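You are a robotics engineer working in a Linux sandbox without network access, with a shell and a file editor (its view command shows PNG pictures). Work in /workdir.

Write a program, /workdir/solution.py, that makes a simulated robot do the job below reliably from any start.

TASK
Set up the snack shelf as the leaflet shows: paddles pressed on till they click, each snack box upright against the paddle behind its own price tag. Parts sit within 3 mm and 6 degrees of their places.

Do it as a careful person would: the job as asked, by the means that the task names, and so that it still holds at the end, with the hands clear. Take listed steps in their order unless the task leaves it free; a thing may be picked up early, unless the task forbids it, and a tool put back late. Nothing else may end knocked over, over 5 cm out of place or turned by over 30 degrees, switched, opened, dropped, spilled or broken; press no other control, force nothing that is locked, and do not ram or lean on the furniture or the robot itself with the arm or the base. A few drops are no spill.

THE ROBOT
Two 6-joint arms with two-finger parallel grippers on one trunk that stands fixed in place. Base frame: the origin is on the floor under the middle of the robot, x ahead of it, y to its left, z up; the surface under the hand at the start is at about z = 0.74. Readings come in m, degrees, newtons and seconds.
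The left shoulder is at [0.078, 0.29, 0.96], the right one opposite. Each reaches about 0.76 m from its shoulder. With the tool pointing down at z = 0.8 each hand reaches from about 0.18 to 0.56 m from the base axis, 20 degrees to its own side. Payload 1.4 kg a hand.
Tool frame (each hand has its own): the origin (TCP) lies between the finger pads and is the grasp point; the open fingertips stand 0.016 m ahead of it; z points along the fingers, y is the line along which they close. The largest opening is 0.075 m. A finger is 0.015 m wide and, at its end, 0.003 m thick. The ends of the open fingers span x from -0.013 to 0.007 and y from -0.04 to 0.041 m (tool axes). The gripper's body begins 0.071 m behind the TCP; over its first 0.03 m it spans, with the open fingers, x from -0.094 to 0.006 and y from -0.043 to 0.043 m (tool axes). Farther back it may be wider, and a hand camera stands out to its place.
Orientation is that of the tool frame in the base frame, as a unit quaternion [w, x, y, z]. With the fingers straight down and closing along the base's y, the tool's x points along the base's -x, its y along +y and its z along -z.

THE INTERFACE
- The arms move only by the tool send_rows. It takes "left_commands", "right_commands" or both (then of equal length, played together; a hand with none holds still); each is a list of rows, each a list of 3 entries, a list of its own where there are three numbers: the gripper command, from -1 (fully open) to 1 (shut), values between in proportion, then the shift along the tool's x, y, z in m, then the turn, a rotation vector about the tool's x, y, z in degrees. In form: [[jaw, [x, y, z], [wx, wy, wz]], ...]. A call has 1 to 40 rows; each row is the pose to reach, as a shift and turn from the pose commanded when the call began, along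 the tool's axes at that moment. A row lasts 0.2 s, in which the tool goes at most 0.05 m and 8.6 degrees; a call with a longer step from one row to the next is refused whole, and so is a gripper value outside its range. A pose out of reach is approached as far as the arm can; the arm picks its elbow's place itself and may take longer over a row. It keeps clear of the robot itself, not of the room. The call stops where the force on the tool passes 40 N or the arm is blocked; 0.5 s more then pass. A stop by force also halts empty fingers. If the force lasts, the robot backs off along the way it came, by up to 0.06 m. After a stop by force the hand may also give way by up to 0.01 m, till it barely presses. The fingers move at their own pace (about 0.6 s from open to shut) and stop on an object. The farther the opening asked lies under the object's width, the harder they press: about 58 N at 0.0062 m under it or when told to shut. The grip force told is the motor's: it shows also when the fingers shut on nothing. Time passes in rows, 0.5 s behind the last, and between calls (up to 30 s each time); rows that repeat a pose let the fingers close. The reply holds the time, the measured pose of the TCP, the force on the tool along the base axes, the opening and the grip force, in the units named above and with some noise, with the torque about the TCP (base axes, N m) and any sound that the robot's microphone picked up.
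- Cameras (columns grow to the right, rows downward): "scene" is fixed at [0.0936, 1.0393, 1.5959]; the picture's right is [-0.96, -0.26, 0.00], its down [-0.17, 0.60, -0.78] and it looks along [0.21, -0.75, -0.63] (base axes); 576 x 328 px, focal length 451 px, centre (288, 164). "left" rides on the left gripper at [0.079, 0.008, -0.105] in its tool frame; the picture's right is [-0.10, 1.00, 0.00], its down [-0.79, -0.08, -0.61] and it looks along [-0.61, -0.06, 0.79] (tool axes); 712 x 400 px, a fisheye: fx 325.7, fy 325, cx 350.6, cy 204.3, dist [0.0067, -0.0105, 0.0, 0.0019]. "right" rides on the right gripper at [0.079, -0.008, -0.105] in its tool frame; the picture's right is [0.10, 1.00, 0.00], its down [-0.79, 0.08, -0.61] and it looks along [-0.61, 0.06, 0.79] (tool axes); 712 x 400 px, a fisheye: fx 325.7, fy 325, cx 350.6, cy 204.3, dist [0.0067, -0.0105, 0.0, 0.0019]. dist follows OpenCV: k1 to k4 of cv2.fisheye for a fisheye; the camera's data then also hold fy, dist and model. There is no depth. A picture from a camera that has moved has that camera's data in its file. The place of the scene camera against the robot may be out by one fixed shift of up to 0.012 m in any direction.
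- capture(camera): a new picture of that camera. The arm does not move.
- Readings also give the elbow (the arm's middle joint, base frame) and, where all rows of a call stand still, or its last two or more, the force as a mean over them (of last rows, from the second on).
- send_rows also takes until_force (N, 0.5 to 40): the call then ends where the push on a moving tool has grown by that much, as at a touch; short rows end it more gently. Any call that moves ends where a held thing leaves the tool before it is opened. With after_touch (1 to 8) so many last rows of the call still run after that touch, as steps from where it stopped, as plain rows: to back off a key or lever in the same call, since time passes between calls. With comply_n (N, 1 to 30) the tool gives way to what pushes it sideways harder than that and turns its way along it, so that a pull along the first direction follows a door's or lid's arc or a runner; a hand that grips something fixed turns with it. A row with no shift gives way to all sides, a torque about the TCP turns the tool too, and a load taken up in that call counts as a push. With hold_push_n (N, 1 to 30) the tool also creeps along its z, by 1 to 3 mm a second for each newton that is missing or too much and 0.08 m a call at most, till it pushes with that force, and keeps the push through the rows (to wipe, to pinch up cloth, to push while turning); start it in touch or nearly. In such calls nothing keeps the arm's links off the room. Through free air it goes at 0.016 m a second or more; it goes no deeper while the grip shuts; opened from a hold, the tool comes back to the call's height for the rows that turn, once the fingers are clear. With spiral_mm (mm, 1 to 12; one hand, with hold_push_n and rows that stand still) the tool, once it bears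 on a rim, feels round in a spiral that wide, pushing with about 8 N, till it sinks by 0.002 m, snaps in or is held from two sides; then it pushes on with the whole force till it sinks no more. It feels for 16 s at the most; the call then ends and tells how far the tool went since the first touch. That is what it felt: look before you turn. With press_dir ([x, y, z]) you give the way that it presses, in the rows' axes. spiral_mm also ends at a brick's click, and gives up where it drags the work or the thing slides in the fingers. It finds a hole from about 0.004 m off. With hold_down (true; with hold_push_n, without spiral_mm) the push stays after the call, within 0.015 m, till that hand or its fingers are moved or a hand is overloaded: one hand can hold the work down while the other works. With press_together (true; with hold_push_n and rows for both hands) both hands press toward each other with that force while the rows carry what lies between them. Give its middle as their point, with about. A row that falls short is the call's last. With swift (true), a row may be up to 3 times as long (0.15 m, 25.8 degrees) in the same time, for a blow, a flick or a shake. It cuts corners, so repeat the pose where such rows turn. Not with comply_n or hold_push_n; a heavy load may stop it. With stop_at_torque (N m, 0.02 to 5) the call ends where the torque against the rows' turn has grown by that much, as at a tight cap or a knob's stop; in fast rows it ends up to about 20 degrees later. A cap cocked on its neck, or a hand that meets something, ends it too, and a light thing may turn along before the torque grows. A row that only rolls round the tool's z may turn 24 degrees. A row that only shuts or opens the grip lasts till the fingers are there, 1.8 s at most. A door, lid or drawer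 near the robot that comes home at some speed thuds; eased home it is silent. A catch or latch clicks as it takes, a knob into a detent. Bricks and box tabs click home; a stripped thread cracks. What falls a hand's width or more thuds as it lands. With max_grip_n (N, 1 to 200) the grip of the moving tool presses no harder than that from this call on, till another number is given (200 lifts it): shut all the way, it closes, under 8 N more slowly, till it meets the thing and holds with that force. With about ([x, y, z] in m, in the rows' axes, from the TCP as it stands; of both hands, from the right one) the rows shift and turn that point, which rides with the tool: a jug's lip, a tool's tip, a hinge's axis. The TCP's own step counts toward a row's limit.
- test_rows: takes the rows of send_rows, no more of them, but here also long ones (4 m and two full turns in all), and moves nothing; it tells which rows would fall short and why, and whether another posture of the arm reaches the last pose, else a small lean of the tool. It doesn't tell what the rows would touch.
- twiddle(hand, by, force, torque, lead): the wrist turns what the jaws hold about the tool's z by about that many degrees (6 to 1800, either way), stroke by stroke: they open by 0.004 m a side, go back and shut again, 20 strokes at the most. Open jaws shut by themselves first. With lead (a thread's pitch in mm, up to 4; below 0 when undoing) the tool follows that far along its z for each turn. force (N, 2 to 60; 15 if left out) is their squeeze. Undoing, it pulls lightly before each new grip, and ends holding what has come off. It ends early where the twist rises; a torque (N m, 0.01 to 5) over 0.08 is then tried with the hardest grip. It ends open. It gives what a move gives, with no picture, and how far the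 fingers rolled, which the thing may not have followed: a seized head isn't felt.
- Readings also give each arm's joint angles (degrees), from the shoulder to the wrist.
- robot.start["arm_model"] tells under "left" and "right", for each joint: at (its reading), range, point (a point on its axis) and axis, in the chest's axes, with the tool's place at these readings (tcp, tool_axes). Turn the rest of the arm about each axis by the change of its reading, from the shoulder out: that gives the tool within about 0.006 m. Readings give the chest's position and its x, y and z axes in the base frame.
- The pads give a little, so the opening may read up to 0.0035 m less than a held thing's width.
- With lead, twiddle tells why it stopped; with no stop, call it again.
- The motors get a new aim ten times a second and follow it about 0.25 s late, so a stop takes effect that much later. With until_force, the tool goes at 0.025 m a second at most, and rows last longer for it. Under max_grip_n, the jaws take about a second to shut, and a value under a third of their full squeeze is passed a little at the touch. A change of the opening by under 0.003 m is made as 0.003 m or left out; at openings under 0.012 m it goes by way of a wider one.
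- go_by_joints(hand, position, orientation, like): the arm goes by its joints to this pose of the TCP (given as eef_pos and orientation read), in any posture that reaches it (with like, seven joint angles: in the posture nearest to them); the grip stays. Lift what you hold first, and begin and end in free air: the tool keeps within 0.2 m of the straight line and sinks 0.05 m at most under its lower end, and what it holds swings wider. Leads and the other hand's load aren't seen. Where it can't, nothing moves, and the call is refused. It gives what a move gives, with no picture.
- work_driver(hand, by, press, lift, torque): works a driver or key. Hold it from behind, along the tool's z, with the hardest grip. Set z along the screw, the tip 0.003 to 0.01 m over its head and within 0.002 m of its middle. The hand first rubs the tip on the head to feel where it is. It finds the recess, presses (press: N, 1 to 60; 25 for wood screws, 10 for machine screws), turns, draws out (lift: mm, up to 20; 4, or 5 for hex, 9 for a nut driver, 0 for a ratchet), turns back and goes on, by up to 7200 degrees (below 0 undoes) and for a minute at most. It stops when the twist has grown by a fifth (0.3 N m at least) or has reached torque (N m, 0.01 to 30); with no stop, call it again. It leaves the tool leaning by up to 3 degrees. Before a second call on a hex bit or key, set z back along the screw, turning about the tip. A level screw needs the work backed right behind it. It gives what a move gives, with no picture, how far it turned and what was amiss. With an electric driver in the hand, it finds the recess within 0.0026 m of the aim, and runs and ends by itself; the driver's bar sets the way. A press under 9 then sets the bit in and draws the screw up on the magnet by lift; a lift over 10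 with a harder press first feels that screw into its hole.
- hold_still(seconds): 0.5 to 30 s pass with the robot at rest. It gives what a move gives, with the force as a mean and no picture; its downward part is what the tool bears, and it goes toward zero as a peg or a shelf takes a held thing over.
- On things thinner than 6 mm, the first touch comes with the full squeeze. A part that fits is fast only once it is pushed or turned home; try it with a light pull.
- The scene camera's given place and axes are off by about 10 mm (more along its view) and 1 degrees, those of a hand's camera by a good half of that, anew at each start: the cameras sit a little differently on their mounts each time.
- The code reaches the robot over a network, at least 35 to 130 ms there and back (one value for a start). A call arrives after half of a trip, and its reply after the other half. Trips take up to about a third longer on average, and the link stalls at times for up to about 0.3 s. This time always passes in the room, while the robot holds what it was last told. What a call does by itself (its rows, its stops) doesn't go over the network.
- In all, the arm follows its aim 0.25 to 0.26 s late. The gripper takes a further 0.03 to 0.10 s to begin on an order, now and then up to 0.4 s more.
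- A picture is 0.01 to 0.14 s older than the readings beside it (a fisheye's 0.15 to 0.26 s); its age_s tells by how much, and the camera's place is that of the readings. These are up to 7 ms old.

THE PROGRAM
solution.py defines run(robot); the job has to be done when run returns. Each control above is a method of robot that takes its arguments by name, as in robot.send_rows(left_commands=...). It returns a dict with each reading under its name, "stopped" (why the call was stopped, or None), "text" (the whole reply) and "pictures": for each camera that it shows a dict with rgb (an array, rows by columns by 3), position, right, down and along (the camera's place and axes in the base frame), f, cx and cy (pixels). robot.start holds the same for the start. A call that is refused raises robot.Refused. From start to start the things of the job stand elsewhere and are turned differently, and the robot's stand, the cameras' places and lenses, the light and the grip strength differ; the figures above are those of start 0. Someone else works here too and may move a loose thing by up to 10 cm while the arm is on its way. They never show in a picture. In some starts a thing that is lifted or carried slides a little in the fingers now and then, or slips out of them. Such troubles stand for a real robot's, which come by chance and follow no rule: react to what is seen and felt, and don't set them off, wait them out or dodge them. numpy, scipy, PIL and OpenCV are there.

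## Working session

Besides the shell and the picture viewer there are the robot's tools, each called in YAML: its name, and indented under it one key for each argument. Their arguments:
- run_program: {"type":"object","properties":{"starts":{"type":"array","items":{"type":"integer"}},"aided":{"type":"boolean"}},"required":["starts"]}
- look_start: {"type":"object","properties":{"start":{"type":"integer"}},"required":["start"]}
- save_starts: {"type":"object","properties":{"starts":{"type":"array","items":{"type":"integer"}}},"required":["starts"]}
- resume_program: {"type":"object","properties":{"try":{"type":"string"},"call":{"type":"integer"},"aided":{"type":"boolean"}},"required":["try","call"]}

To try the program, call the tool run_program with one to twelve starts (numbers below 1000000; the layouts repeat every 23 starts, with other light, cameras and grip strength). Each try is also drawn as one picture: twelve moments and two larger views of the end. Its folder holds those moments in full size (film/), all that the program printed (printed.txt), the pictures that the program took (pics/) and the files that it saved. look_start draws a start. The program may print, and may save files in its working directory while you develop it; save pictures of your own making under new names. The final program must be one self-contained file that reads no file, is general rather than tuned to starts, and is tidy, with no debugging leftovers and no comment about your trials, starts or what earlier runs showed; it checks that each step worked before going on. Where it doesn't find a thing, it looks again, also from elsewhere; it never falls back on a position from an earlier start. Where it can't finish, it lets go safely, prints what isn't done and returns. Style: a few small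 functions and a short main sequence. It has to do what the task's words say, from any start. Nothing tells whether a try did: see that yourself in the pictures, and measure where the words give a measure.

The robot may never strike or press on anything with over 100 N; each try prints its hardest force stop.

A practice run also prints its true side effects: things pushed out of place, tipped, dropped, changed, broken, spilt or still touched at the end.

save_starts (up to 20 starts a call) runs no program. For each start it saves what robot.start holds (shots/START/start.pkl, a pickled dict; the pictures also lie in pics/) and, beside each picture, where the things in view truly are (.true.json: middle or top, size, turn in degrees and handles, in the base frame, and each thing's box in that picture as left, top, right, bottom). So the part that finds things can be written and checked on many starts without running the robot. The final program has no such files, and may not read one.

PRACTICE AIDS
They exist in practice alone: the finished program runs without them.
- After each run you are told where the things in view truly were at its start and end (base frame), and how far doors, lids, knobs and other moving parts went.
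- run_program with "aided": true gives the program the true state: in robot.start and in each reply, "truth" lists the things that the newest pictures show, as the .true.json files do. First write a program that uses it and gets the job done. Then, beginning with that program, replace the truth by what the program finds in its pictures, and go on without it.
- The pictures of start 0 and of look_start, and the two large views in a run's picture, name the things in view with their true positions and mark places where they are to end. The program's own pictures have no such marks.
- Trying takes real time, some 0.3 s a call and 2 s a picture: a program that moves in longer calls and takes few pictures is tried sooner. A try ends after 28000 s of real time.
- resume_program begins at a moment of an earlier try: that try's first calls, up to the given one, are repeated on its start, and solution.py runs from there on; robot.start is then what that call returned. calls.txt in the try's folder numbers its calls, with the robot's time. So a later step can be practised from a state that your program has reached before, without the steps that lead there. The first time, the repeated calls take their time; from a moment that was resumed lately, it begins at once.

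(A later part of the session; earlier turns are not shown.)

View /workdir/v/a.png

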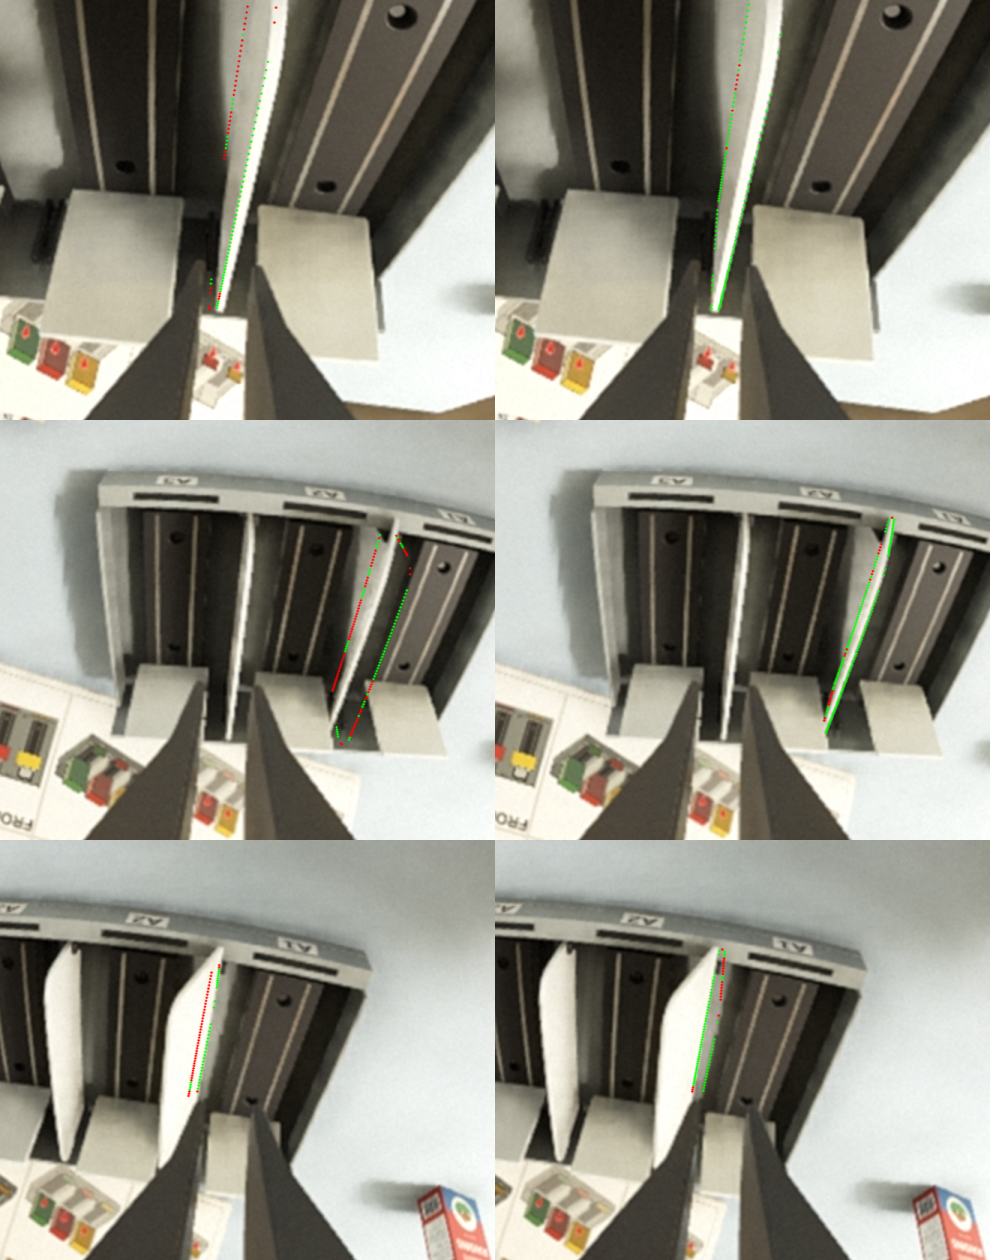

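```bash
cd /workdir; ls; wc -l src/*; cat /tmp/t.py
```

```text
dev
keep
lg
pics
rs
runs
shots
sm
solution.py
src
start0
tab.py
v
      0 src/__pycache__
    127 src/a_geo.py
    170 src/b_shape.py
    197 src/c_see.py
    210 src/d_world.py
    140 src/e_find.py
    221 src/f_arm.py
    142 src/g_plan.py
    431 src/h_job.py
     16 src/i_run.py
   1654 total
from ty import *
import sol,sys
T=Tidy('046_start200'); P=T.survey(True); job=T.job; S=job.steps()
for goals in S[:3]:
    for g,t in zip(goals,job.stock[goals[0].kind]): t.put(g.bearer,g.local,np.ones(6)*.35); t.known=True; t.latched=g.kind is PADDLE
D=job.stock[DIVIDER]
for c in 221,225:
    if c in T.files: job.spot(T.picture(c,75,True),job.shelf)
sol.Dev.f=open('/dev/null','w'); sol.P(open('/tmp/c0200.pkl','wb')).dump((job,)) if 0 else None; sol.Dev.f=None
state=job.world.state(); ims=[]
for c,who in (267,0),(363,0),(363,1),(365,0),(365,1),(367,0),(367,1):
    job.world.restore(state); D[1].known=c>300
    p=T.picture(c,14,True); job.spot(p,job.shelf); job.spot(p,job.shelf)
    for t in job.stock[TRACK]+job.stock[PADDLE]: job.world.measure(p,t,.75,1)
    t=D[who]; f0=job.world.fit(p,t); s1=job.world.state(); b=t.local
    print(c,who,'plain %.2f n%d'%(f0.share(),f0.amount),end=' | ')
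    ok=job.spot(p,t); print(ok,step_of(inv(b)@t.local),end=' | ')
    job.world.restore(s1); t.loosen(TOTTER*6+.5); f=job.world.fit(p,t,3); print('wide %.2f n%d s%.1f'%(f.share(),f.amount,f.surprise),step_of(inv(f0.pose)@f.pose),end=' | ')
    job.world.restore(s1); t.put(job.shelf,b@move(0,84-10,0)@turn(0,-6)@move(0,-84),np.array([2,3,1,1,3,1.5])); g=job.world.fit(p,t,3); print('rail %.2f n%d'%(g.share(),g.amount),step_of(inv(f0.pose)@g.pose))
    if who==0 and c!=363: ims.append(np.hstack([sol.overlay(p,[x])[0:560,400:1060,::-1] for x in (f0,g)]))
cv2.imwrite('/workdir/v/a.png',cv2.resize(np.vstack(ims),None,fx=.75,fy=.75,interpolation=cv2.INTER_AREA))
```

```bash
cd /workdir; cat src/h_job.py src/i_run.py
```

```text
# ---------------------------------------------------------------- handling the parts

STOCK = {SHELF: 1, LEAFLET: 1, **dict.fromkeys(BOXES, 1), TRACK: 3, BLOCK: 1, **dict.fromkeys(TAGS, 1), DIVIDER: 2, RACK: 1, PADDLE: 3}
# Tool poses from which the left hand looks over its half of the table: x, y, z, heading, lean. The right mirrors them.
PARKED = (230, 450, 235, 0, 0)
VIEWS = [(265, 470, 220, 0, 0), (265, 260, 220, 0, 0), (290, 50, 220, -10, 0), (400, 20, 225, -10, 10), (490, 70, 240, -15, 22),
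         (420, 240, 220, -50, 8), (390, 270, 220, 10, 6), (510, 280, 240, 0, 20), (490, 480, 240, 10, 20), (390, 500, 220, 10, 6)]
RUB = [(1.5, -2), (-2.5, -1), (3, 0), (-3, 1), (1, 2)]
SLIP = np.array([1, .03, 1, .05, 1.5, .05])  # how a thing can shift between the finger pads
TOTTER = np.array([1, 1, .8, .8, 1, 1])  # how a tall part can sit amiss on the shelf


def view_pose(arm, view):
    x, y, z, heading, lean = view
    return tool_at((x, y * arm.side, z), heading * arm.side, lean)


def onto_tongue(way):
    """A paddle's way onto its tongue: it is drawn over the tongue's top till its socket drops on."""
    return move(z=46), move(0, -2.5 * way, 22.5), [[
        (move(0, -2.5 * way, 16.5), (0, 0, 0)), (move(0, 3 * way, 16.5), (0, .6 * way, -1.6)), (move(z=2), (0, 0, -1))]]


def along_wall():
    """A divider's way into its guides: nose down, into the back guide first, and down along the back wall."""
    def at(y, height, push=(0, 0, 0), dip=3):
        return move(0, 84 + y, height) @ turn(0, dip) @ move(0, -84), push

    return at(-13, 80)[0], at(-3, 46)[0], [[at(-1, 37), at(0, 34, (0, .2, -1.2))], [at(1.5, 28, (0, .8, 0)), at(1.5, 22, (0, .8, -1.2))],
                                           [at(1.5, 10, (0, .7, -1)), at(1, 0, (0, .3, -1.5), 0)]]


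def corner_first(side, face):
    """A tag's way into its slot: tipped so that one corner enters, over to the slot's wall and to its end, and down."""
    def at(x, y, height, push=(0, 0, 0), tilt=5, lean=6):
        return (move(x * side, y * face, height) @ turn(1, tilt * side) @ turn(0, -lean * face) @ move(-25 * side, -2 * face),
                np.multiply(push, (side, face, 1)))

    return at(21, -1, 40)[0], at(21, 0, 18)[0], [[
        at(21, 0, 11), at(21, 1, 10, (0, .2, -.6)), at(21, 3, 8, (0, 1.1, -.7)), at(26, 2.5, 7.5, (1.7, .4, -.7)),
        at(26, 2.5, 3, (1.2, .3, -1), 3, 2), at(25.6, 2.3, 0, (.3, .1, -1.4), 1, 0)]]


def against_paddle():
    """A box's way: leaning forward, down in front of its paddle, back till its foot presses against it, and onto the track."""
    def at(y, height, push=(0, 0, 0), lean=4.5):
        return move(0, 18 + y, height) @ turn(0, lean) @ move(0, -18), push

    return at(-22, 72)[0], at(-9, 13)[0], [[at(-3, 9), at(1.5, 7, (0, .7, 0)), at(1.5, 3, (0, .7, -1)), at(1.5, 0, (0, .6, -1.8), 3.5)]]


class Job:
    def __init__(self, robot):
        self.world = World()
        self.arms = [Arm(robot, self.world, name) for name in SIDE]
        self.stock = {kind: [Thing(self.world, kind) for _ in range(count)] for kind, count in STOCK.items()}
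        self.shelf, self.random = self.stock[SHELF][0], np.random.default_rng(0)
        self.failures, self.shunned, self.trims, self.baffled = [], [], {}, 0

    # -------------------------------------------- looking

    def park(self, but=None):
        for arm in self.arms:
            if arm is not but and norm(step_of(inv(view_pose(arm, PARKED)) @ arm.pose())) > 40:
                arm.travel(view_pose(arm, PARKED))

    def look_from(self, arm, views):
        self.park(arm)
        pictures, arm.opening = [], arm.opening if arm.held else 75
        for view in views:
            tool = arm.poses_at(arm.joints_along(view_pose(arm, view)))
            if Obstacles(solids_round(arm, arm.held)).clearance(tool[None], arm.balls())[0] > 5:
                arm.travel(tool)
                pictures.append(arm.look())
        return pictures

    def survey(self):
        """Calibrates the arms and cameras on the shelf, and finds all things."""
        world, sets = self.world, []
        for arm in self.arms:
            arm.resume()
        for arm in self.arms:
            sets.append(self.look_from(arm, VIEWS))
            calibrate_camera(world, sets[-1])
        for _ in range(3):
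            pictures = sets[0] + sets[1]
            for picture in pictures:
                picture.forget()
            if any(find(world, [self.shelf], some, 6) for some in sets):
                break
            sets = [self.look_from(arm, self.other_views()) for arm in self.arms]
        else:
            return
        left = Chart(pictures).best_pictures(self.shelf)
        for least in .85, .75, .6:
            left = [picture for picture in left if picture.arm.drift(30) or not world.measure(picture, self.shelf, least, 4).good]
        if not self.take_stock(pictures):
            self.look_again()

    def other_views(self):
        return VIEWS + self.random.uniform(-1, 1, (len(VIEWS), 5)) * [25, 50, 10, 20, 6] + [10, 0, -10, 0, 6]

    def take_stock(self, pictures, rounds=((3, WARM), (3, WAN), (9, WARM)), kinds=STOCK, fallen=False):
        """Looks for what is missing; tells whether all is found."""
        for effort, warmth in rounds:
            for picture in pictures:
                picture.warmth = warmth
            for kind in kinds:
                missing = [thing for thing in self.stock[kind] if not thing.known]
                if missing:
                    find(self.world, missing, pictures, effort, fallen)
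        show_stock(self, pictures)
        return all(thing.known for things in self.stock.values() for thing in things if thing.kind not in HOLDERS)

    def look_again(self, near=None):
        """Looks from other places, first round the point near, and drops and finds anew what has moved."""
        log('LOOK AGAIN', near)
        for reach in [330] * (near is not None) + [np.inf]:
            views, pictures = self.other_views(), []
            for arm in self.arms:
                some = [view for view in views if near is None or norm([view[0] + 60 - near[0], view[1] * arm.side - near[1]]) < reach]
                pictures += self.look_from(arm, some) if some else []
            chart = Chart(pictures)
            for thing in self.world.things:
                if thing.bearer is None:
                    thing.loosen(ON_TABLE)
                    thing.known = confirm(self.world, thing, chart, 2, 1) > (.72 if thing is self.shelf else .45)
            self.take_stock(pictures, [(3, WARM)], [SHELF])
            self.recover(chart, .62)
            if self.take_stock(pictures):
                return
        self.shelf.known = self.shelf.known or confirm(self.world, self.shelf, chart, 2) > .55
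        self.take_stock(pictures, [(1, WARM), (1, WAN)], fallen=True)
        self.recover(chart, .4)

    def recover(self, chart, enough):
        """Takes back the parts that were missed on the shelf, if they are there after all."""
        for thing in itertools.chain(*self.stock.values()):
            if not thing.known and thing.bearer in self.world.things:
                thing.loosen(ON_TABLE * 2)
                thing.known = confirm(self.world, thing, chart, 2, 1) > enough

    def spot(self, picture, thing):
        """Measures a thing that may have shifted a little; tells whether the picture agrees with it."""
        world, held, borne = self.world, thing.bearer in self.arms, thing.bearer in self.world.things
        free = SLIP if held else TOTTER if borne and thing.kind in (DIVIDER, *BOXES) else ON_TABLE
        thing.loosen(free * (.05 if borne else .3))
        fit = world.fit(picture, thing)
        for enough, wider in (.85, 4), (.65, 10):
            if fit.share() < enough and not thing.latched:
                state = world.state()
                picture.arm.drift(30 * (not held))
                thing.loosen(free * wider + (.1 if held else .5 * borne))
                wide = world.fit(picture, thing, 3)
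                gain = wide.support * wide.amount - fit.support * fit.amount
                least = .8 if thing is self.shelf and wider > 4 else .65  # shifted by a lane, the shelf looks much the same
                if wide.share() > max(fit.share(), least) and gain > 4 + 10 * borne + .06 * fit.amount + wide.surprise ** 2:
                    log('WIDE', thing.kind.name, fit.share(), wide.share(), gain, wide.surprise, step_of(inv(fit.pose) @ wide.pose))
                    fit = wide
                else:
                    world.restore(state)
        if held and fit.share() < .6 and thing.kind is not DIVIDER:
            fit = self.swung(picture, thing, fit)
        if fit.share() > .55 and fit.amount and fit.surprise < 6:
            world.learn(picture, thing, fit)
        note(picture, thing, fit)
        return fit.share() > .5 or thing.latched

    def swung(self, picture, part, fit):
        """Tries whether a held part has swung round between the finger pads; returns the fit that stands."""
        world, local = self.world, part.local
        state, merit = world.state(), (fit.support - .4) * fit.amount + 8
        for angle in range(-75, 76, 15):
            part.put(part.bearer, turn(1, angle) @ local, SLIP * 4 + .2)
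            trial = world.fit(picture, part, 2)
            if trial.share() > .75 and (trial.support - .4) * trial.amount > merit:
                state, merit, fit = world.state(), (trial.support - .4) * trial.amount, trial
                log('SWUNG', angle, trial.share(), merit)
        world.restore(state)
        return fit

    def watch(self, arm, *targets):
        """Takes a picture and refines the estimates by it; the first target has to be in its place. Returns those that are."""
        arm.check_grip()
        picture, tool = arm.look(True), arm.pose()[:3, 3]
        others = [thing for thing in self.world.things if thing not in (*targets, arm.held) and thing.kind not in (LEAFLET, *HOLDERS)]
        near = sorted(others, key=lambda thing: norm(thing.pose()[:3, 3] - tool) - 150 * (thing is self.shelf))[:7]
        for thing in sorted(near, key=lambda thing: -self.world.fit(picture, thing).amount)[:4]:
            fit = self.world.measure(picture, thing, .75, 1)
            note(picture, thing, fit)
            if thing is self.shelf and fit.amount > 150 and fit.share() < .5:
                raise Missing(thing)
        found = [thing for thing in dict.fromkeys([*targets, arm.held]) if thing and self.spot(picture, thing)]
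        compare(arm, targets)
        if targets and targets[0] not in found:
            raise Missing(targets[0])
        return found

    def inspect(self, goals):
        """Looks at the shelf from several sides, and measures the parts in these places against it."""
        parts = [part for goal in goals for part in self.stock[goal.kind] if goal.holds(part)]
        middle, found = self.shelf.pose()[:3, 3], []
        arm = min(self.arms, key=lambda arm: norm(arm.pose()[:3, 3] - middle))
        self.park(arm)
        for part in parts:
            part.loosen(ON_TABLE * .1 + (part.kind in BOXES) * ON_TABLE * 1.2)
        points = grid(LANES, [20], [75]) if goals[0].kind in BOXES else grid((60, -60), [-20], [40])
        for point in carry(self.shelf.pose(), points):
            out = point[:2] - [60, 300 * arm.side]
            arm.travel(tool_at(point, np.degrees(np.arctan2(out[1], out[0])) / 2, 22 * ramp(norm(out), 420, 650)) @ move(44, 0, -190))
            found += self.watch(arm, self.shelf, *parts)
            log('INSPECT', *[goal.offset(part)[:3] for goal, part in zip(goals, parts)])
        for part in parts:
            if part not in found:
                raise Missing(part)

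    # -------------------------------------------- handling

    def take(self, arm, part, grip):
        """Grips the part and lifts it; tells whether it is in the hand."""
        kind = part.kind

        def tool(height):
            return move(z=height) @ part.pose() @ kind.grips[grip]

        depth = carry(part.pose(), part.shape.corners)[..., 2].max() - tool(0)[2, 3] + 16
        self.park(arm)
        arm.opening, arm.squeeze, expected = kind.openings[grip], 200, part.pose()
        arm.travel(tool(depth + 35))
        self.watch(arm, part)
        for _ in range(4):
            if norm((part.pose() - expected)[:3, 3]) > 25:
                raise Missing(part)
            if not arm.settle(tool(depth + 5), tool(0)):
                return False
            self.watch(arm, part)
            off = step_of(inv(tool(depth + 5)) @ arm.pose())
            log('hover miss', off)
            if abs(off[1]) < 1.5 and norm(off) < 4:
                break
        arm.slide([tool(0)], 8)
        off = step_of(inv(arm.pose()) @ tool(0))
        if norm(off) < 9:
            arm.set_fingers(0, kind.force)
        log('grip', off, arm.gap, arm.reply[arm.name + '_gripper_force'])
        if not -4.5 < arm.gap - kind.widths[grip] < 2.5:
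            arm.set_fingers(kind.openings[grip])
            arm.lift(depth + 35)
            return False
        arm.held, arm.grasp, arm.clicked, part.planned = part, arm.gap, False, kind.grips[grip]
        height, part.beneath = 25 if part.bearer is None else 12 if kind in BOXES else 60, (part.bearer, part.local)
        part.put(arm, pose_of(off * [1, 0, 1, 0, 1, 0]) @ inv(kind.grips[grip]), SLIP * 1.5 + .45)
        arm.lift(height, 5)
        self.watch(arm)
        return True

    def take_aim(self, arm, place, shift, onward, within):
        """Brings the held part to this shift of its place, unless it is there already; tells whether it is near."""
        for _ in range(3):
            if norm(place.miss(arm.held, shift)[:2]) > within:
                if not arm.settle(arm.bringing(place.pose(shift)), arm.bringing(place.pose(onward))):
                    return False
                log('above', step_of(inv(place.pose(shift)) @ arm.held.pose()))
        return norm(place.miss(arm.held, shift)[:2]) < within + 4

    def come_over(self, arm, place, high, low, targets):
        """Brings the held part over its place and takes aim; down a deep way, it goes on till it is between the walls."""
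        depth = (high - low)[2, 3]
        if depth > 50 and abs(place.miss(arm.held, low)).max() < 20:
            return True
        arm.travel(arm.bringing(place.pose(high)))
        if depth > 50:
            arm.settle(arm.bringing(place.pose(high)), arm.bringing(place.pose(low)))
        self.watch(arm, *targets)
        if arm.held.slip() > 10 or not self.take_aim(arm, place, high, low, 3 if depth > 50 else 5):
            return False
        if depth > 50:
            arm.slide([arm.bringing(place.pose(move(z=depth * .45) @ low))])
        return True

    def sink(self, arm, place, leg, leeway):
        """Takes the held part along a leg of its way, rubbing it to and fro if it sticks; tells whether it got down."""
        end = leg[-1][0]
        for _ in range(2):
            if not arm.guide([place.pose(shift) for shift, _ in leg], [place.frame()[:3, :3] @ push for _, push in leg]):
                return False
            height = place.miss(arm.held, end)[2]
            log('sunk', _, step_of(inv(place.frame()) @ arm.held.pose() @ inv(place.turn)), height)
            if height < leeway:
                return True
            leg = [(move(x, y, height) @ end, (.5 * np.sign(x), 0, -1.3)) for x, y in RUB] + leg[-1:]
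        return False

    def lower(self, arm, place):
        """Brings the held part down into its place; tells whether it got there."""
        part, targets = arm.held, [] if place.bearer is None else [self.shelf, place.bearer]
        rooms = [arm.room_at(arm.bringing(place.pose(low))) for _, low, _ in place.ways]
        ways = [place.ways[i] for i in np.argsort(rooms)[::-1] if rooms[i] >= min(max(rooms), 5)]
        if part.slip() > 6:
            part.planned = inv(part.local)
        self.park(arm)
        offset = trim = self.trims.get((arm, part), 0) * place.free
        for (high, low, legs), seek in zip(ways * 4, (.5, -.5, 1, 0)):
            low, legs = pose_of(offset) @ low, [[(pose_of(offset) @ shift, push) for shift, push in leg] for leg in legs]
            if not self.come_over(arm, place, high, low, targets):
                return False
            part.beneath = place.bearer, place.local @ place.turn
            arm.settle(arm.bringing(place.pose(low)), arm.bringing(place.pose(legs[0][0][0])))
            self.watch(arm, *targets)
            down = (part.slip() < 10 and self.take_aim(arm, place, low, legs[0][0][0], 6 if place.bearer is None else 1.6)
                    and all(self.sink(arm, place, leg, place.leeway[2] if leg is legs[-1] else 2.5) for leg in legs))
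            self.watch(arm, *targets)
            log('  seen', place.offset(part), place.miss(part))
            seated = down and (place.miss(part, pose_of(trim))[:2] < place.leeway[:2]).all()
            if seated:
                catch = part.kind is PADDLE and place.bearer is not None
                part.latched = catch and (arm.clicked or any(arm.press(force) for force in (14, 19, 24, 29, 34)))
                if part.latched or not catch:
                    return True
            if place.free.any():
                offset = offset - .55 * place.free * (place.offset(part) - trim).clip(-5, 5)
            else:
                offset = self.random.uniform(-1, 1, 6) * [1.6, 1, 0, 0, 0, .5] + [0, seek * (place.leeway[1] - 4), 0, 0, 0, 0]
            clear = low if part.kind in BOXES and place.offset(part)[2] < 10 and part.slip() < 10 else high
            arm.lift(max(clear[2, 3] - place.offset(part)[2], 3), 8)
            if seated or part.slip() > 10:
                return False
        return False

    def let_go(self, arm, place):
        """Releases the part and looks at it; how far it is from where it seemed in the hand trims the next try."""
        part, arm.held, seemed = arm.held, None, place.offset(arm.held)
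        part.put(place.bearer, place.local @ pose_of(seemed * place.free) @ place.turn, place.free * 1.2 + .35)
        arm.relax()
        arm.set_fingers(min(75, arm.gap + 12))
        arm.lift(carry(part.pose(), part.shape.corners)[..., 2].max() - arm.pose()[2, 3] + 35, 8)
        self.watch(arm, part)
        if place.bearer is not None:
            self.trims[arm, part] = (seemed - place.offset(part)).clip(-4, 4) * [.8, 0, 0, 0, 0, 0]
        log('released', place.offset(part))

    def empty_hands(self):
        """Lays what a hand still holds on a free spot of the table, just as it hangs."""
        for arm in [arm for arm in self.arms if arm.held]:
            part, tool, balls = arm.held, arm.pose(), arm.balls()
            tools = SPOTS @ move(*-tool[:2, 3], 1 - (carry(tool, balls[:, :3])[:, 2] - balls[:, 3]).min()) @ tool
            tools = tools[np.argsort(-arm.room_at(tools))[:400:4]]
            tool = tools[Obstacles(solids_round(arm, part)).clearance(move(z=40) @ tools, balls).round().argmax()]
            part.known = False
            with contextlib.suppress(Missing):
                arm.travel(move(z=40) @ tool)
                arm.slide([tool], 6)
            arm.held = None
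            arm.set_fingers(min(75, arm.gap + 20))
            arm.lift(110, 8)

    # -------------------------------------------- the steps

    def empty(self, goals):
        return [goal for goal in goals if not any(goal.holds(part) for part in self.stock[goal.kind])]

    def plan(self, goal, goals):
        """The cheapest next move toward the goal: cost, arm, grip, place and part."""
        spare = [part for part in self.stock[goal.kind]
                 if part.located() and (part.passing or not any(other.holds(part) for other in goals))]
        in_the_way = [part for part in spare if norm((part.pose() - goal.pose())[:3, 3]) < 40]
        spare = ([part for part in spare if part.bearer in self.arms] or in_the_way or spare) * goal.bearer.located()
        slots = [other for other in goals if other is not goal
                 and all(norm((part.pose() - other.pose())[:3, 3]) > 10 for part in self.world.things)]
        stops = slots if goal.kind in (DIVIDER, *TAGS) else None
        plans = [(*Planner(self.arms, part, self.failures, self.shunned).plan(goal, stops), part) for part in spare]
        return min(plans, key=lambda plan: plan[0], default=[np.inf])

    def advance(self, goal, goals):
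        """Makes one move toward the goal."""
        cost, *plan = self.plan(goal, goals)
        if cost == np.inf:
            log('NO PLAN', goal.kind.name)
            self.baffled += 1
            self.empty_hands()
            return self.look_again()
        arm, grip, place, part = plan
        log('PLAN', part.kind.name, round(cost, 1), arm.name, arm.held is None and part.kind.widths[grip], 'to', place.pose()[:3, 3])
        if not arm.held:
            if not self.take(arm, part, grip):
                self.failures.append((arm, part, part.kind.grips[grip]))
        elif self.lower(arm, place):
            part.passing = place.local is not goal.local
            self.let_go(arm, place)
        elif place.bearer is None and part.slip() < 10:
            self.shunned.append(place.local[:2, 3])
        else:
            self.failures.append((arm, part, inv(part.local)))

    def fill(self, goals):
        """Does one step of the leaflet, the hardest place first, and checks it; returns the places that are still empty."""
        goal = None
        for _ in range(15 * len(goals)):
            checkpoint(self)
            try:
                empty = self.empty(goals)
                if empty:
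                    if goal not in empty:
                        held = [arm.held.kind for arm in self.arms if arm.held]  # DEV
                        empty = [goal for goal in empty if goal.kind in held] or empty  # DEV
                        goal = max(empty, key=lambda goal: np.nan_to_num(self.plan(goal, goals)[0], posinf=0))
                    self.advance(goal, goals)
                if not self.empty(goals):
                    self.inspect(goals)
            except Missing as missing:
                thing = missing.args[0]
                log('MISSING', thing.kind.name)
                near, thing.known = thing.pose()[:2, 3], False
                if thing.bearer in self.arms:
                    thing.put(*thing.beneath, ON_TABLE + .5)
                self.look_again(near)
            if not self.empty(goals) or self.baffled > 2:
                break
        log('STEP DONE', len(self.empty(goals)), time.process_time())
        return self.empty(goals)

    def steps(self):
        """The places of each step of the leaflet."""
        tipped = [corner_first(side, face) for side in (-1, 1) for face in (-1, 1)]
        return [[Place(TRACK, self.shelf, move(x, 5, 12.5), [straight_down(8, 4, -15)], FAST, (6, 8, 4.5)) for x in LANES],
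                [Place(PADDLE, track, move(0, 61.3, 13.5), [onto_tongue(-1), onto_tongue(1)]) for track in self.stock[TRACK]],
                [Place(DIVIDER, self.shelf, move(x, 5, 12.5), [along_wall()], FAST, (5, 13, 18)) for x in GUIDES],
                [Place(kind, self.shelf, move(x, -87, 18), tipped) for kind, x in zip(TAGS, LANES)],
                [Place(kind, self.shelf, move(x, 35.3, 26), [against_paddle()], ACROSS, (1.7, 8, 4.5)) for kind, x in zip(BOXES, LANES)]]


def run(robot):
    job = Job(robot)
    steps = job.steps()
    try:
        job.survey()
        for goals in steps:
            if job.fill(goals):
                break
    except robot.Refused as refusal:
        print('The robot refused a call:', refusal)
    job.empty_hands()
    job.park()
    undone = [goal.kind.name for goals in steps for goal in job.empty(goals)]
    print('Not in place: ' + ', '.join(undone) if undone else 'The shelf is set up.')
```

```bash
cd /workdir; cat src/d_world.py src/g_plan.py; cat dev/ty.py
```

```text
# ---------------------------------------------------------------- where things are

# An arm's errors: joint offsets, their drift, sag under gravity, give under the motors' push, base shift, camera mount.
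OFFSET, DRIFT, SAG, GIVE, BASE, MOUNT = np.split(np.arange(31), [6, 12, 16, 22, 25])
USUAL = np.r_[np.zeros(12), 0, -.2, 1.4, 1, -.4, -.1, -.1, -.1, -.1, -.1, np.zeros(9)]
WANDER = np.array([.12, .15, .15, .2, .2, .2])
SPREAD = np.r_[2, 2.5, 2.5, 3, 3, 3, WANDER, .1, .15, .5, .8, [.12] * 6, 4, 4, 2, 5, 5, 9, .7, .7, .7]
ON_TABLE = np.array([1, 1, 0, 0, 0, 1])
MODEL_ERROR = np.diag([.15, .15, .15, .1, .1, .1]) ** 2


class World:
    """One Kalman filter over both arms' errors and the poses of all things."""

    def __init__(self):
        self.members, self.doubt = [], np.zeros((0, 0))

    @property
    def things(self):
        return [member for member in self.members if isinstance(member, Thing) and member.located()]

    def enrol(self, member, spread):
        member.slots = len(self.doubt) + np.arange(len(spread))
        self.members.append(member)
        self.doubt = np.pad(self.doubt, (0, len(spread)))
        self.unsettle(member.slots, np.diag(spread) ** 2)

    def unsettle(self, slots, doubt):
        self.doubt[slots] = self.doubt[:, slots] = 0
        self.doubt[np.ix_(slots, slots)] = doubt

    def state(self):
        return self.doubt.copy(), [(member, dict(vars(member))) for member in self.members]

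    def restore(self, state):
        self.doubt = state[0].copy()
        for member, values in state[1]:
            vars(member).update(values)

    def fade(self, slots, kept, spread):
        self.doubt[slots] *= kept[:, None]
        self.doubt[:, slots] *= kept
        self.doubt[slots, slots] += (1 - kept ** 2) * spread ** 2

    def view(self, picture, thing):
        """The thing in the camera's frame, and how that changes with the filter's state."""
        slots = np.unique(np.r_[picture.arm.slots, thing.chain()])
        change = np.vstack([np.zeros(len(self.doubt)), np.eye(len(self.doubt))[slots] * .01])
        poses = inv(picture.camera(change)) @ thing.pose(change)
        slopes = np.zeros((6, len(self.doubt)))
        slopes[:, slots] = step_of(inv(poses[0]) @ poses[1:]).T * 100
        return poses[0], slopes

    def solids(self, frame, but):
        return [(frame @ thing.pose(), thing.shape.boxes) for thing in self.things if thing is not but]

    def fit(self, picture, thing, tries=1):
        guess, slopes = self.view(picture, thing)
        doubt, others, fits = slopes @ self.doubt @ slopes.T + MODEL_ERROR, self.solids(inv(picture.camera()), thing), []
        while not fits or len(fits) < tries and fits[-1].spread > 2 and fits[-1].support < .85:
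            fits.append(Fit(picture, thing.shape, guess, doubt, others, len(fits)))
        return max(fits, key=lambda fit: fit.support)

    def learn(self, picture, thing, fit):
        soften = inv(np.eye(6) + fit.sureness @ MODEL_ERROR)
        sureness, pull, done = soften @ fit.sureness, soften @ fit.pull, np.zeros(len(self.doubt))
        for _ in range(2):
            now, slopes = self.view(picture, thing)
            gain = self.doubt @ slopes.T @ inv(np.eye(6) + sureness @ slopes @ self.doubt @ slopes.T)
            change = gain @ (pull - sureness @ (step_of(inv(fit.pose) @ now) - slopes @ done))
            for member in self.members:
                member.shift((change - done)[member.slots])
            done = change
        self.doubt -= gain @ sureness @ slopes @ self.doubt
        self.doubt = (self.doubt + self.doubt.T) / 2

    def measure(self, picture, thing, least=.55, tries=3):
        """Corrects the estimates by what the picture shows of the thing, if the fit is good."""
        fit = self.fit(picture, thing, tries)
        fit.good = fit.support > least and fit.surprise < 6
        if fit.good:
            self.learn(picture, thing, fit)
        return fit


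class Thing:
    """A shape at a pose that is kept relative to its bearer: the table (None), another thing or an arm."""

    def __init__(self, world, kind, bearer=None):
        self.world, self.kind, self.shape, self.local, self.bearer = world, kind, kind.shape, np.eye(4), bearer
        self.known, self.latched, self.passing, self.planned, self.beneath = False, False, False, None, None
        world.enrol(self, np.zeros(6))

    def located(self):
        return self.known and (not isinstance(self.bearer, Thing) or self.bearer.located())

    def pose(self, change=None):
        local = self.local if change is None else self.local @ pose_of(change[..., self.slots])
        return local if self.bearer is None else self.bearer.pose(change) @ local

    def chain(self):
        return self.slots if self.bearer is None else np.r_[self.slots, self.bearer.chain()]

    def shift(self, step):
        self.local = self.local @ pose_of(step)

    def slip(self):
        """How far it sits in the hand from the grip that was planned."""
        return norm(step_of(self.local @ self.planned))

    def put(self, bearer, local, spread):
        """Starts the estimate anew."""
        self.bearer, self.local = bearer, local
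        self.world.unsettle(self.slots, 0)
        self.loosen(spread)

    def loosen(self, spread):
        """Adds doubt along the bearer's axes: about the TCP when in a hand, else about the thing's own origin."""
        axes = inv(self.local) @ (np.eye(4) if isinstance(self.bearer, Linkage) else move(*self.local[:3, 3]))
        slopes = step_of(axes @ pose_of(np.eye(6) * .01) @ inv(axes)).T * 100 * spread
        self.world.doubt[np.ix_(self.slots, self.slots)] += slopes @ slopes.T


class Linkage:
    """An arm's readings and what is known of their errors."""

    def __init__(self, world, name, start):
        self.world, self.name, self.side, self.errors = world, name, SIDE[name], USUAL.copy()
        world.enrol(self, SPREAD)
        self.read(start)
        self.aim, self.table_colour = self.q, None
        shot = start['pictures'][name]
        camera = move(*np.array(shot['position']) * 1000 - [0, 0, TABLE])
        camera[:3, :3] = Rotation.from_matrix(np.c_[shot['right'], shot['down'], shot['along']]).as_matrix()
        self.bracket = inv(forward(self.side, self.q)) @ camera

    def read(self, reply):
        """Takes the joint angles, sharpened by the finer reading of the tool's pose."""
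        tool = move(*np.array(reply[self.name + '_eef_pos']) * 1000 - [0, 0, TABLE])
        tool[:3, :3] = Rotation.from_quat(np.roll(reply[self.name + '_orientation'], -1)).as_matrix()
        q, trust = np.delete(reply[self.name + '_joint angles'], 2), np.repeat([.3, .6], 3)
        back = inv(forward(self.side, q))
        slopes = step_of(back @ forward(self.side, q + np.eye(6) * .01)) * 100 * trust
        self.q = q + np.linalg.solve(slopes @ slopes.T + np.eye(6), slopes @ (trust * step_of(back @ tool)))
        self.gap = reply[self.name + '_finger_gap'] * 1000

    def misreading(self, q, errors):
        """What to add to joint readings to get the true angles."""
        upper, fore, dip = np.radians(np.moveaxis(np.cumsum(q[..., 1:4], -1), -1, 0))
        wrist = 1.6 * np.sin(dip)
        elbow = wrist + 5.2 * np.sin(fore - .24)
        loads = np.stack([elbow + 8.6 * np.sin(upper), elbow, wrist, .5 * np.cos(dip) * -np.cos(np.radians(q[..., 4]))], -1)
        return errors[..., OFFSET] + errors[..., DRIFT] + (errors[..., SAG] * loads) @ np.eye(6)[1:5]

    def pose(self, change=None, moment=None):
        """The tool's true pose, now or at the moment of a picture."""
        moment, errors = moment or self, self.errors + (0 if change is None else change[..., self.slots])
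        q = moment.q + self.misreading(moment.q, errors) + errors[..., GIVE] * np.clip(moment.aim - moment.q, -2, 2)
        return move(*np.moveaxis(errors[..., BASE], -1, 0)) @ forward(self.side, q)

    def poses_at(self, q):
        return move(*self.errors[BASE]) @ forward(self.side, q + self.misreading(q, self.errors))

    def joints_for(self, tool):
        """The readings at which the tool truly has this pose."""
        true = backward(self.side, move(*-self.errors[BASE]) @ tool)
        rough = true - self.misreading(true - self.errors[OFFSET], self.errors)
        return true - self.misreading(rough, self.errors)

    def mount(self, change=None):
        return self.bracket @ pose_of(self.errors[MOUNT] + (0 if change is None else change[..., self.slots[MOUNT]]))

    def chain(self):
        return self.slots

    def shift(self, step):
        self.errors = self.errors + step

    def drift(self, moved):
        kept = np.full(6, np.exp(-norm(moved) / 30))
        self.errors = self.errors.copy()
        self.errors[DRIFT] *= kept
        self.world.fade(self.slots[DRIFT], kept, WANDER)


def finger_shape(gap):
    outer = [(7, 3.8, 9.2), (6.9, 5.2, 1.2), (7, 7.6, -12.7), (7, 11, -20.8), (6.8, 16.6, -33.8), (6.7, 21.3, -44.8)]
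    inner = [(-2.6, 0, 14.5), (-16.3, .3, 2.2), (-29.5, 1.1, -13.8), (-46.8, 2.3, -32.8)]
    edges = []
    for (line, out), side in itertools.product([(outer, 1), (inner, -1)], (-1, 1)):
        line = (np.array(line) + [0, gap / 2, 0]) * [1, side, 1]
        edges += [(a, b, (0, side * out, 0), (1, 0, 0), (DARK, -1, 0)) for a, b in zip(line, line[1:])]
    return Shape([(0, 0, 0, 0, 0, 0)], edges, spacing=1.2)


def calibrate_camera(world, pictures):
    """Finds the table's colour, and the camera's place from the fingers, which stand out in the pictures' mean."""
    table, seen = grid(range(220, 560, 10), range(-400, 401, 10), [0]), []
    for picture in pictures:
        where = picture.at(picture.project(carry(inv(picture.camera()), table)))
        seen += list(picture.smooth()[where][picture.free[where]])
    seen = np.log(np.array(seen) + 12)
    pictures[0].arm.table_colour = seen[np.argsort(seen[:, 0] - seen[:, 2])[len(seen) // 20:len(seen) // 2]].mean(0)
    mean = copy.copy(pictures[-1])
    mean.rgb, mean.maps = np.mean([picture.rgb for picture in pictures], 0), {}
    mean.free = np.ones_like(mean.free)
    fingers = Thing(world, Kind('fingers', finger_shape(mean.gap), []), mean.arm)
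    world.measure(mean, fingers, .45)


# ---------------------------------------------------------------- choosing grips

REGRIP = 7
FAST, ACROSS = np.zeros(6), np.array([1, 0, 0, 0, 0, 1])
SPOTS = flat(*grid(range(240, 561, 40), range(-400, 401, 40), range(0, 360, 30)).T)


def straight_down(depth, touch=0, start=0):
    """A way into a place, as shifts of it: one to travel to, one to take aim from, and legs of (shift, push in N)."""
    return move(0, start, depth + 30), move(z=depth + 6), [[(move(z=touch), (0, 0, 0)), (UPRIGHT, (0, 0, -1.4))]]


class Place:
    """Where a part may be put: a spot on a bearer and the ways into it.

    Free are the components of its pose that nothing there sets; leeway is how far off it may seem when it is in.
    """

    def __init__(self, kind, bearer, local, ways, free=FAST, leeway=(5, 5, 4.5), turn=UPRIGHT):
        self.kind, self.bearer, self.local, self.ways, self.free, self.leeway, self.turn = kind, bearer, local, ways, free, leeway, turn

    def frame(self):
        return self.local if self.bearer is None else self.bearer.pose() @ self.local

    def pose(self, shift=UPRIGHT):
        return self.frame() @ shift @ self.turn

    def turned(self):
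        """The same place for each way round that the part may be."""
        return [Place(self.kind, self.bearer, self.local, self.ways, self.free, self.leeway, self.turn @ way) for way in self.kind.turns]

    def offset(self, part):
        return step_of(inv(self.frame()) @ part.pose() @ inv(self.turn))

    def miss(self, part, shift=UPRIGHT):
        """How far the part's lower corners are from where this shift has them: across, along and above."""
        corners = carry(shift @ self.turn, part.shape.corners.reshape(-1, 3))
        low = corners[corners[:, 2] < corners[:, 2].min() + 10]
        off = carry(inv(self.frame()) @ part.pose() @ inv(shift @ self.turn), low) - low
        return np.r_[abs(off[:, :2]).max(0), off[:, 2].max()]

    def holds(self, part):
        """Whether the part sits here as it should."""
        middle = move(*part.shape.points.mean(0))
        off = step_of(inv(self.pose() @ middle) @ part.pose() @ part.kind.turns @ middle)
        near = (norm(off[:, :3] / ([2.1, 2.5, 3.3] if self.free.any() else 3.3), axis=1) < 1) & (norm(off[:, 3:], axis=1) < 5)
        return part.known and part.bearer is self.bearer and (part.latched if part.kind is PADDLE else near.any())


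class Planner:
    """Weighs all grips of both arms on a part, and the stops on the way at which it could be gripped anew."""

    def __init__(self, arms, part, failures, shunned):
        kind, self.arms, self.part, self.holder = part.kind, arms, part, part.bearer if part.bearer in arms else None
        self.grips, self.widths, self.openings, self.costs = kind.grips, kind.widths, kind.openings, kind.costs
        self.tilts = [76] * len(kind.grips) + [110] * bool(self.holder)
        if self.holder:
            like = norm(step_of(part.local @ kind.grips), axis=1).argmin()
            self.grips = np.r_[self.grips, [part.planned if part.slip() < 6 else inv(part.local)]]
            self.widths, self.openings, self.costs = [np.r_[each, each[like]] for each in (self.widths, self.openings, self.costs)]
        self.shunned = np.reshape(shunned, (-1, 2))
        self.solids = {arm: solids_round(arm, part) for arm in arms}
        self.blame = {arm: sum(5 * (norm(step_of(inv(grip) @ self.grips), axis=1) < 25) for *who, grip in failures if who == [arm, part])
                      for arm in arms}

    def reach_costs(self, arm, poses, wanted=True, high=None):
        tools = poses[:, None] @ self.grips
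        raised = move(z=45) @ tools if high is None else high[None, None] @ self.grips
        tilt = np.degrees(np.arccos(np.clip(-tools[..., 2, 2], -1, 1)))
        costs, some = np.full(tilt.shape, np.inf), (tilt < self.tilts) & wanted
        spare, above = arm.room_at(tools[some]), arm.room_at(raised[some])
        costs[some] = np.where((spare > 2) & (above > -1.5), 4 * ramp(spare, 12, 2) ** 2 + 4 * ramp(above, 10, -3) ** 2, np.inf)
        return costs + (tilt / 45) ** 2 + self.costs + self.blame[arm] + ramp(poses[:, 1, 3:] * arm.side, 0, -300)

    def crowd_costs(self, arm, pose, solids, wanted, spare=100):
        """What it costs to come near the part itself and, opened by spare only, near the solids."""
        costs, clear = np.full(len(self.grips), np.inf), np.inf
        if wanted.any():
            narrow = np.minimum(self.openings, self.widths + spare)
            for some, openings in ([(pose, self.part.shape.boxes)], self.openings), (solids, narrow):
                if some:
                    balls = {opening: hand_balls(arm.side, opening) for opening in set(openings[wanted])}
                    hands = np.array([balls[opening] for opening in openings[wanted]])
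                    clear = np.minimum(clear, Obstacles(some).clearance(pose @ self.grips[wanted], hands))
            costs[wanted] = np.where(clear > .5, 8 * ramp(clear, 6, .5) ** 2, np.inf)
        return costs

    def grip_costs(self, pose, spare=100, high=None):
        """The cost of each grip of one arm and then of the other, with the part at this pose."""
        reach = [self.reach_costs(arm, pose[None], True, high)[0] for arm in self.arms]
        return np.concatenate([costs + self.crowd_costs(arm, pose, self.solids[arm], costs < np.inf, spare)
                               for arm, costs in zip(self.arms, reach)])

    @staticmethod
    def by_way_of(stops, ends):
        """The least cost from each grip and from each stop to an end."""
        for _ in range(3):
            from_stop = (stops + ends).min(1) + REGRIP
            ends = np.minimum(ends, (stops + from_stop[:, None]).min(0))
        return ends, from_stop

    def table_stops(self, starts, ends):
        """The free spots on the table that promise most, and the least cost from each grip to an end by way of any."""
        places, costs, obstacles = [], [], Obstacles(self.part.world.solids(np.eye(4), self.part))
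        for rest, _ in self.part.kind.rests:
            points = carry(rest, self.part.shape.points[::10])
            fallen = points @ [[1, 0, 0], [0, 1, 0], [0, -.8 * (self.part.kind is PADDLE), 0]]
            outline = np.r_[points * [1, 1, 0], fallen[::2]]
            alone = self.crowd_costs(self.arms[0], rest, [], np.ones(len(self.grips), bool))
            for spots in [SPOTS[k::12] for k in range(12 // len(self.part.kind.turns))]:
                free = spots[(obstacles.distance(carry(spots, outline)).min((1, 2)) > 22)
                             & (norm(spots[:, None, :2, 3] - self.shunned, axis=-1) > 50).all(1)]
                costs.append(np.hstack([self.reach_costs(arm, free @ rest, alone < np.inf) + alone for arm in self.arms]))
                places += [(spot, rest) for spot in free]
        costs = np.concatenate(costs)
        ends, onward = self.by_way_of(costs, ends)
        through = (costs + starts).min(1) + onward
        chosen = np.argsort(through)[np.unique(np.geomspace(1, max(1, np.isfinite(through).sum()), 40).astype(int)) - 1]
        return [Place(self.part.kind, None, places[i][0], [straight_down(0)], ON_TABLE, (12, 12, 9), places[i][1]) for i in chosen], ends

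    def plan(self, goal, stops=None):
        """The whole cost, and arm, grip and place for the next move."""
        if self.holder:
            starts = np.full(2 * len(self.grips), np.inf)
            starts[(self.arms.index(self.holder) + 1) * len(self.grips) - 1] = 0
        else:
            starts = self.grip_costs(self.part.pose())
        places = goal.turned()
        costs = 1.5 * np.array([self.grip_costs(place.pose(), 3, place.pose(goal.ways[0][0])) for place in places])
        ends, direct = costs.min(0), (starts + costs.min(0)).min()
        if direct > REGRIP + 4 + starts.min() + ends.min() or direct == np.inf:
            if stops is None:
                stops, ends = self.table_stops(starts, ends)
            stops = [way for stop in stops for way in stop.turned()]
            if stops:
                at_stops = np.array([self.grip_costs(stop.pose(), 100, stop.pose(stop.ways[0][0])) + 4 * (stop.bearer is not None)
                                     for stop in stops])
                costs, places = np.r_[costs, at_stops + self.by_way_of(at_stops, ends)[1][:, None]], places + stops
        place, choice = np.unravel_index((costs + starts).argmin(), costs.shape)
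        return (costs + starts).min(), self.arms[choice // len(self.grips)], choice % len(self.grips), places[place]
"""offline view of a tidy run: joint angles come from the camera's place in the pictures' json"""
from off import *
import glob,os,json
class Tidy:
    Refused=Exception
    def __init__(s,run):
        s.d=d='/workdir/runs/'+run; s.n=int(d.split('start')[1])
        s.start=pickle.load(open(d+'/start.pkl' if os.path.exists(d+'/start.pkl') else f'/workdir/shots/{s.n}/start.pkl','rb'))
        caps=[int(l.split()[0]) for l in open(d+'/calls.txt') if l.strip().endswith('capture')]
        s.files=dict(zip(caps,sorted((p for p in glob.glob(d+'/pics/*.png') if '/000_' not in p),key=lambda p:int(os.path.basename(p).split('_')[0]))))
        s.job=Job(s)
    def picture(s,call,gap=75,close=False):
        p=s.files[call]; j=json.load(open(p[:-3]+'json')); arm=s.job.arms['right' in os.path.basename(p)]
        C=move(*np.array(j['position'])*1000-[0,0,TABLE]); C[:3,:3]=Rotation.from_matrix(np.c_[j['right'],j['down'],j['along']]).as_matrix()
        q=backward(arm.side,C@inv(arm.bracket)); arm.drift(q-arm.q); arm.q=arm.aim=q; arm.gap=gap
        return Picture(arm,{**j,'rgb':cv2.imread(p)[:,:,::-1].copy()},close)
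    def survey(s,full=True,upto=43):
        job=s.job; keep={}
        job.look_from=lambda a,v:[s.picture(c) for c,p in s.files.items() if c<=upto and a.name in os.path.basename(p)]
        for a in job.arms: a.resume=int
        job.look_again=int; ts=job.take_stock
        def take_stock(p): keep['p']=p; return ts(p) if full else True
        job.take_stock=take_stock; job.survey(); [vars(job).pop(k,0) for k in ("take_stock","look_from","look_again")]
        return keep['p']
```

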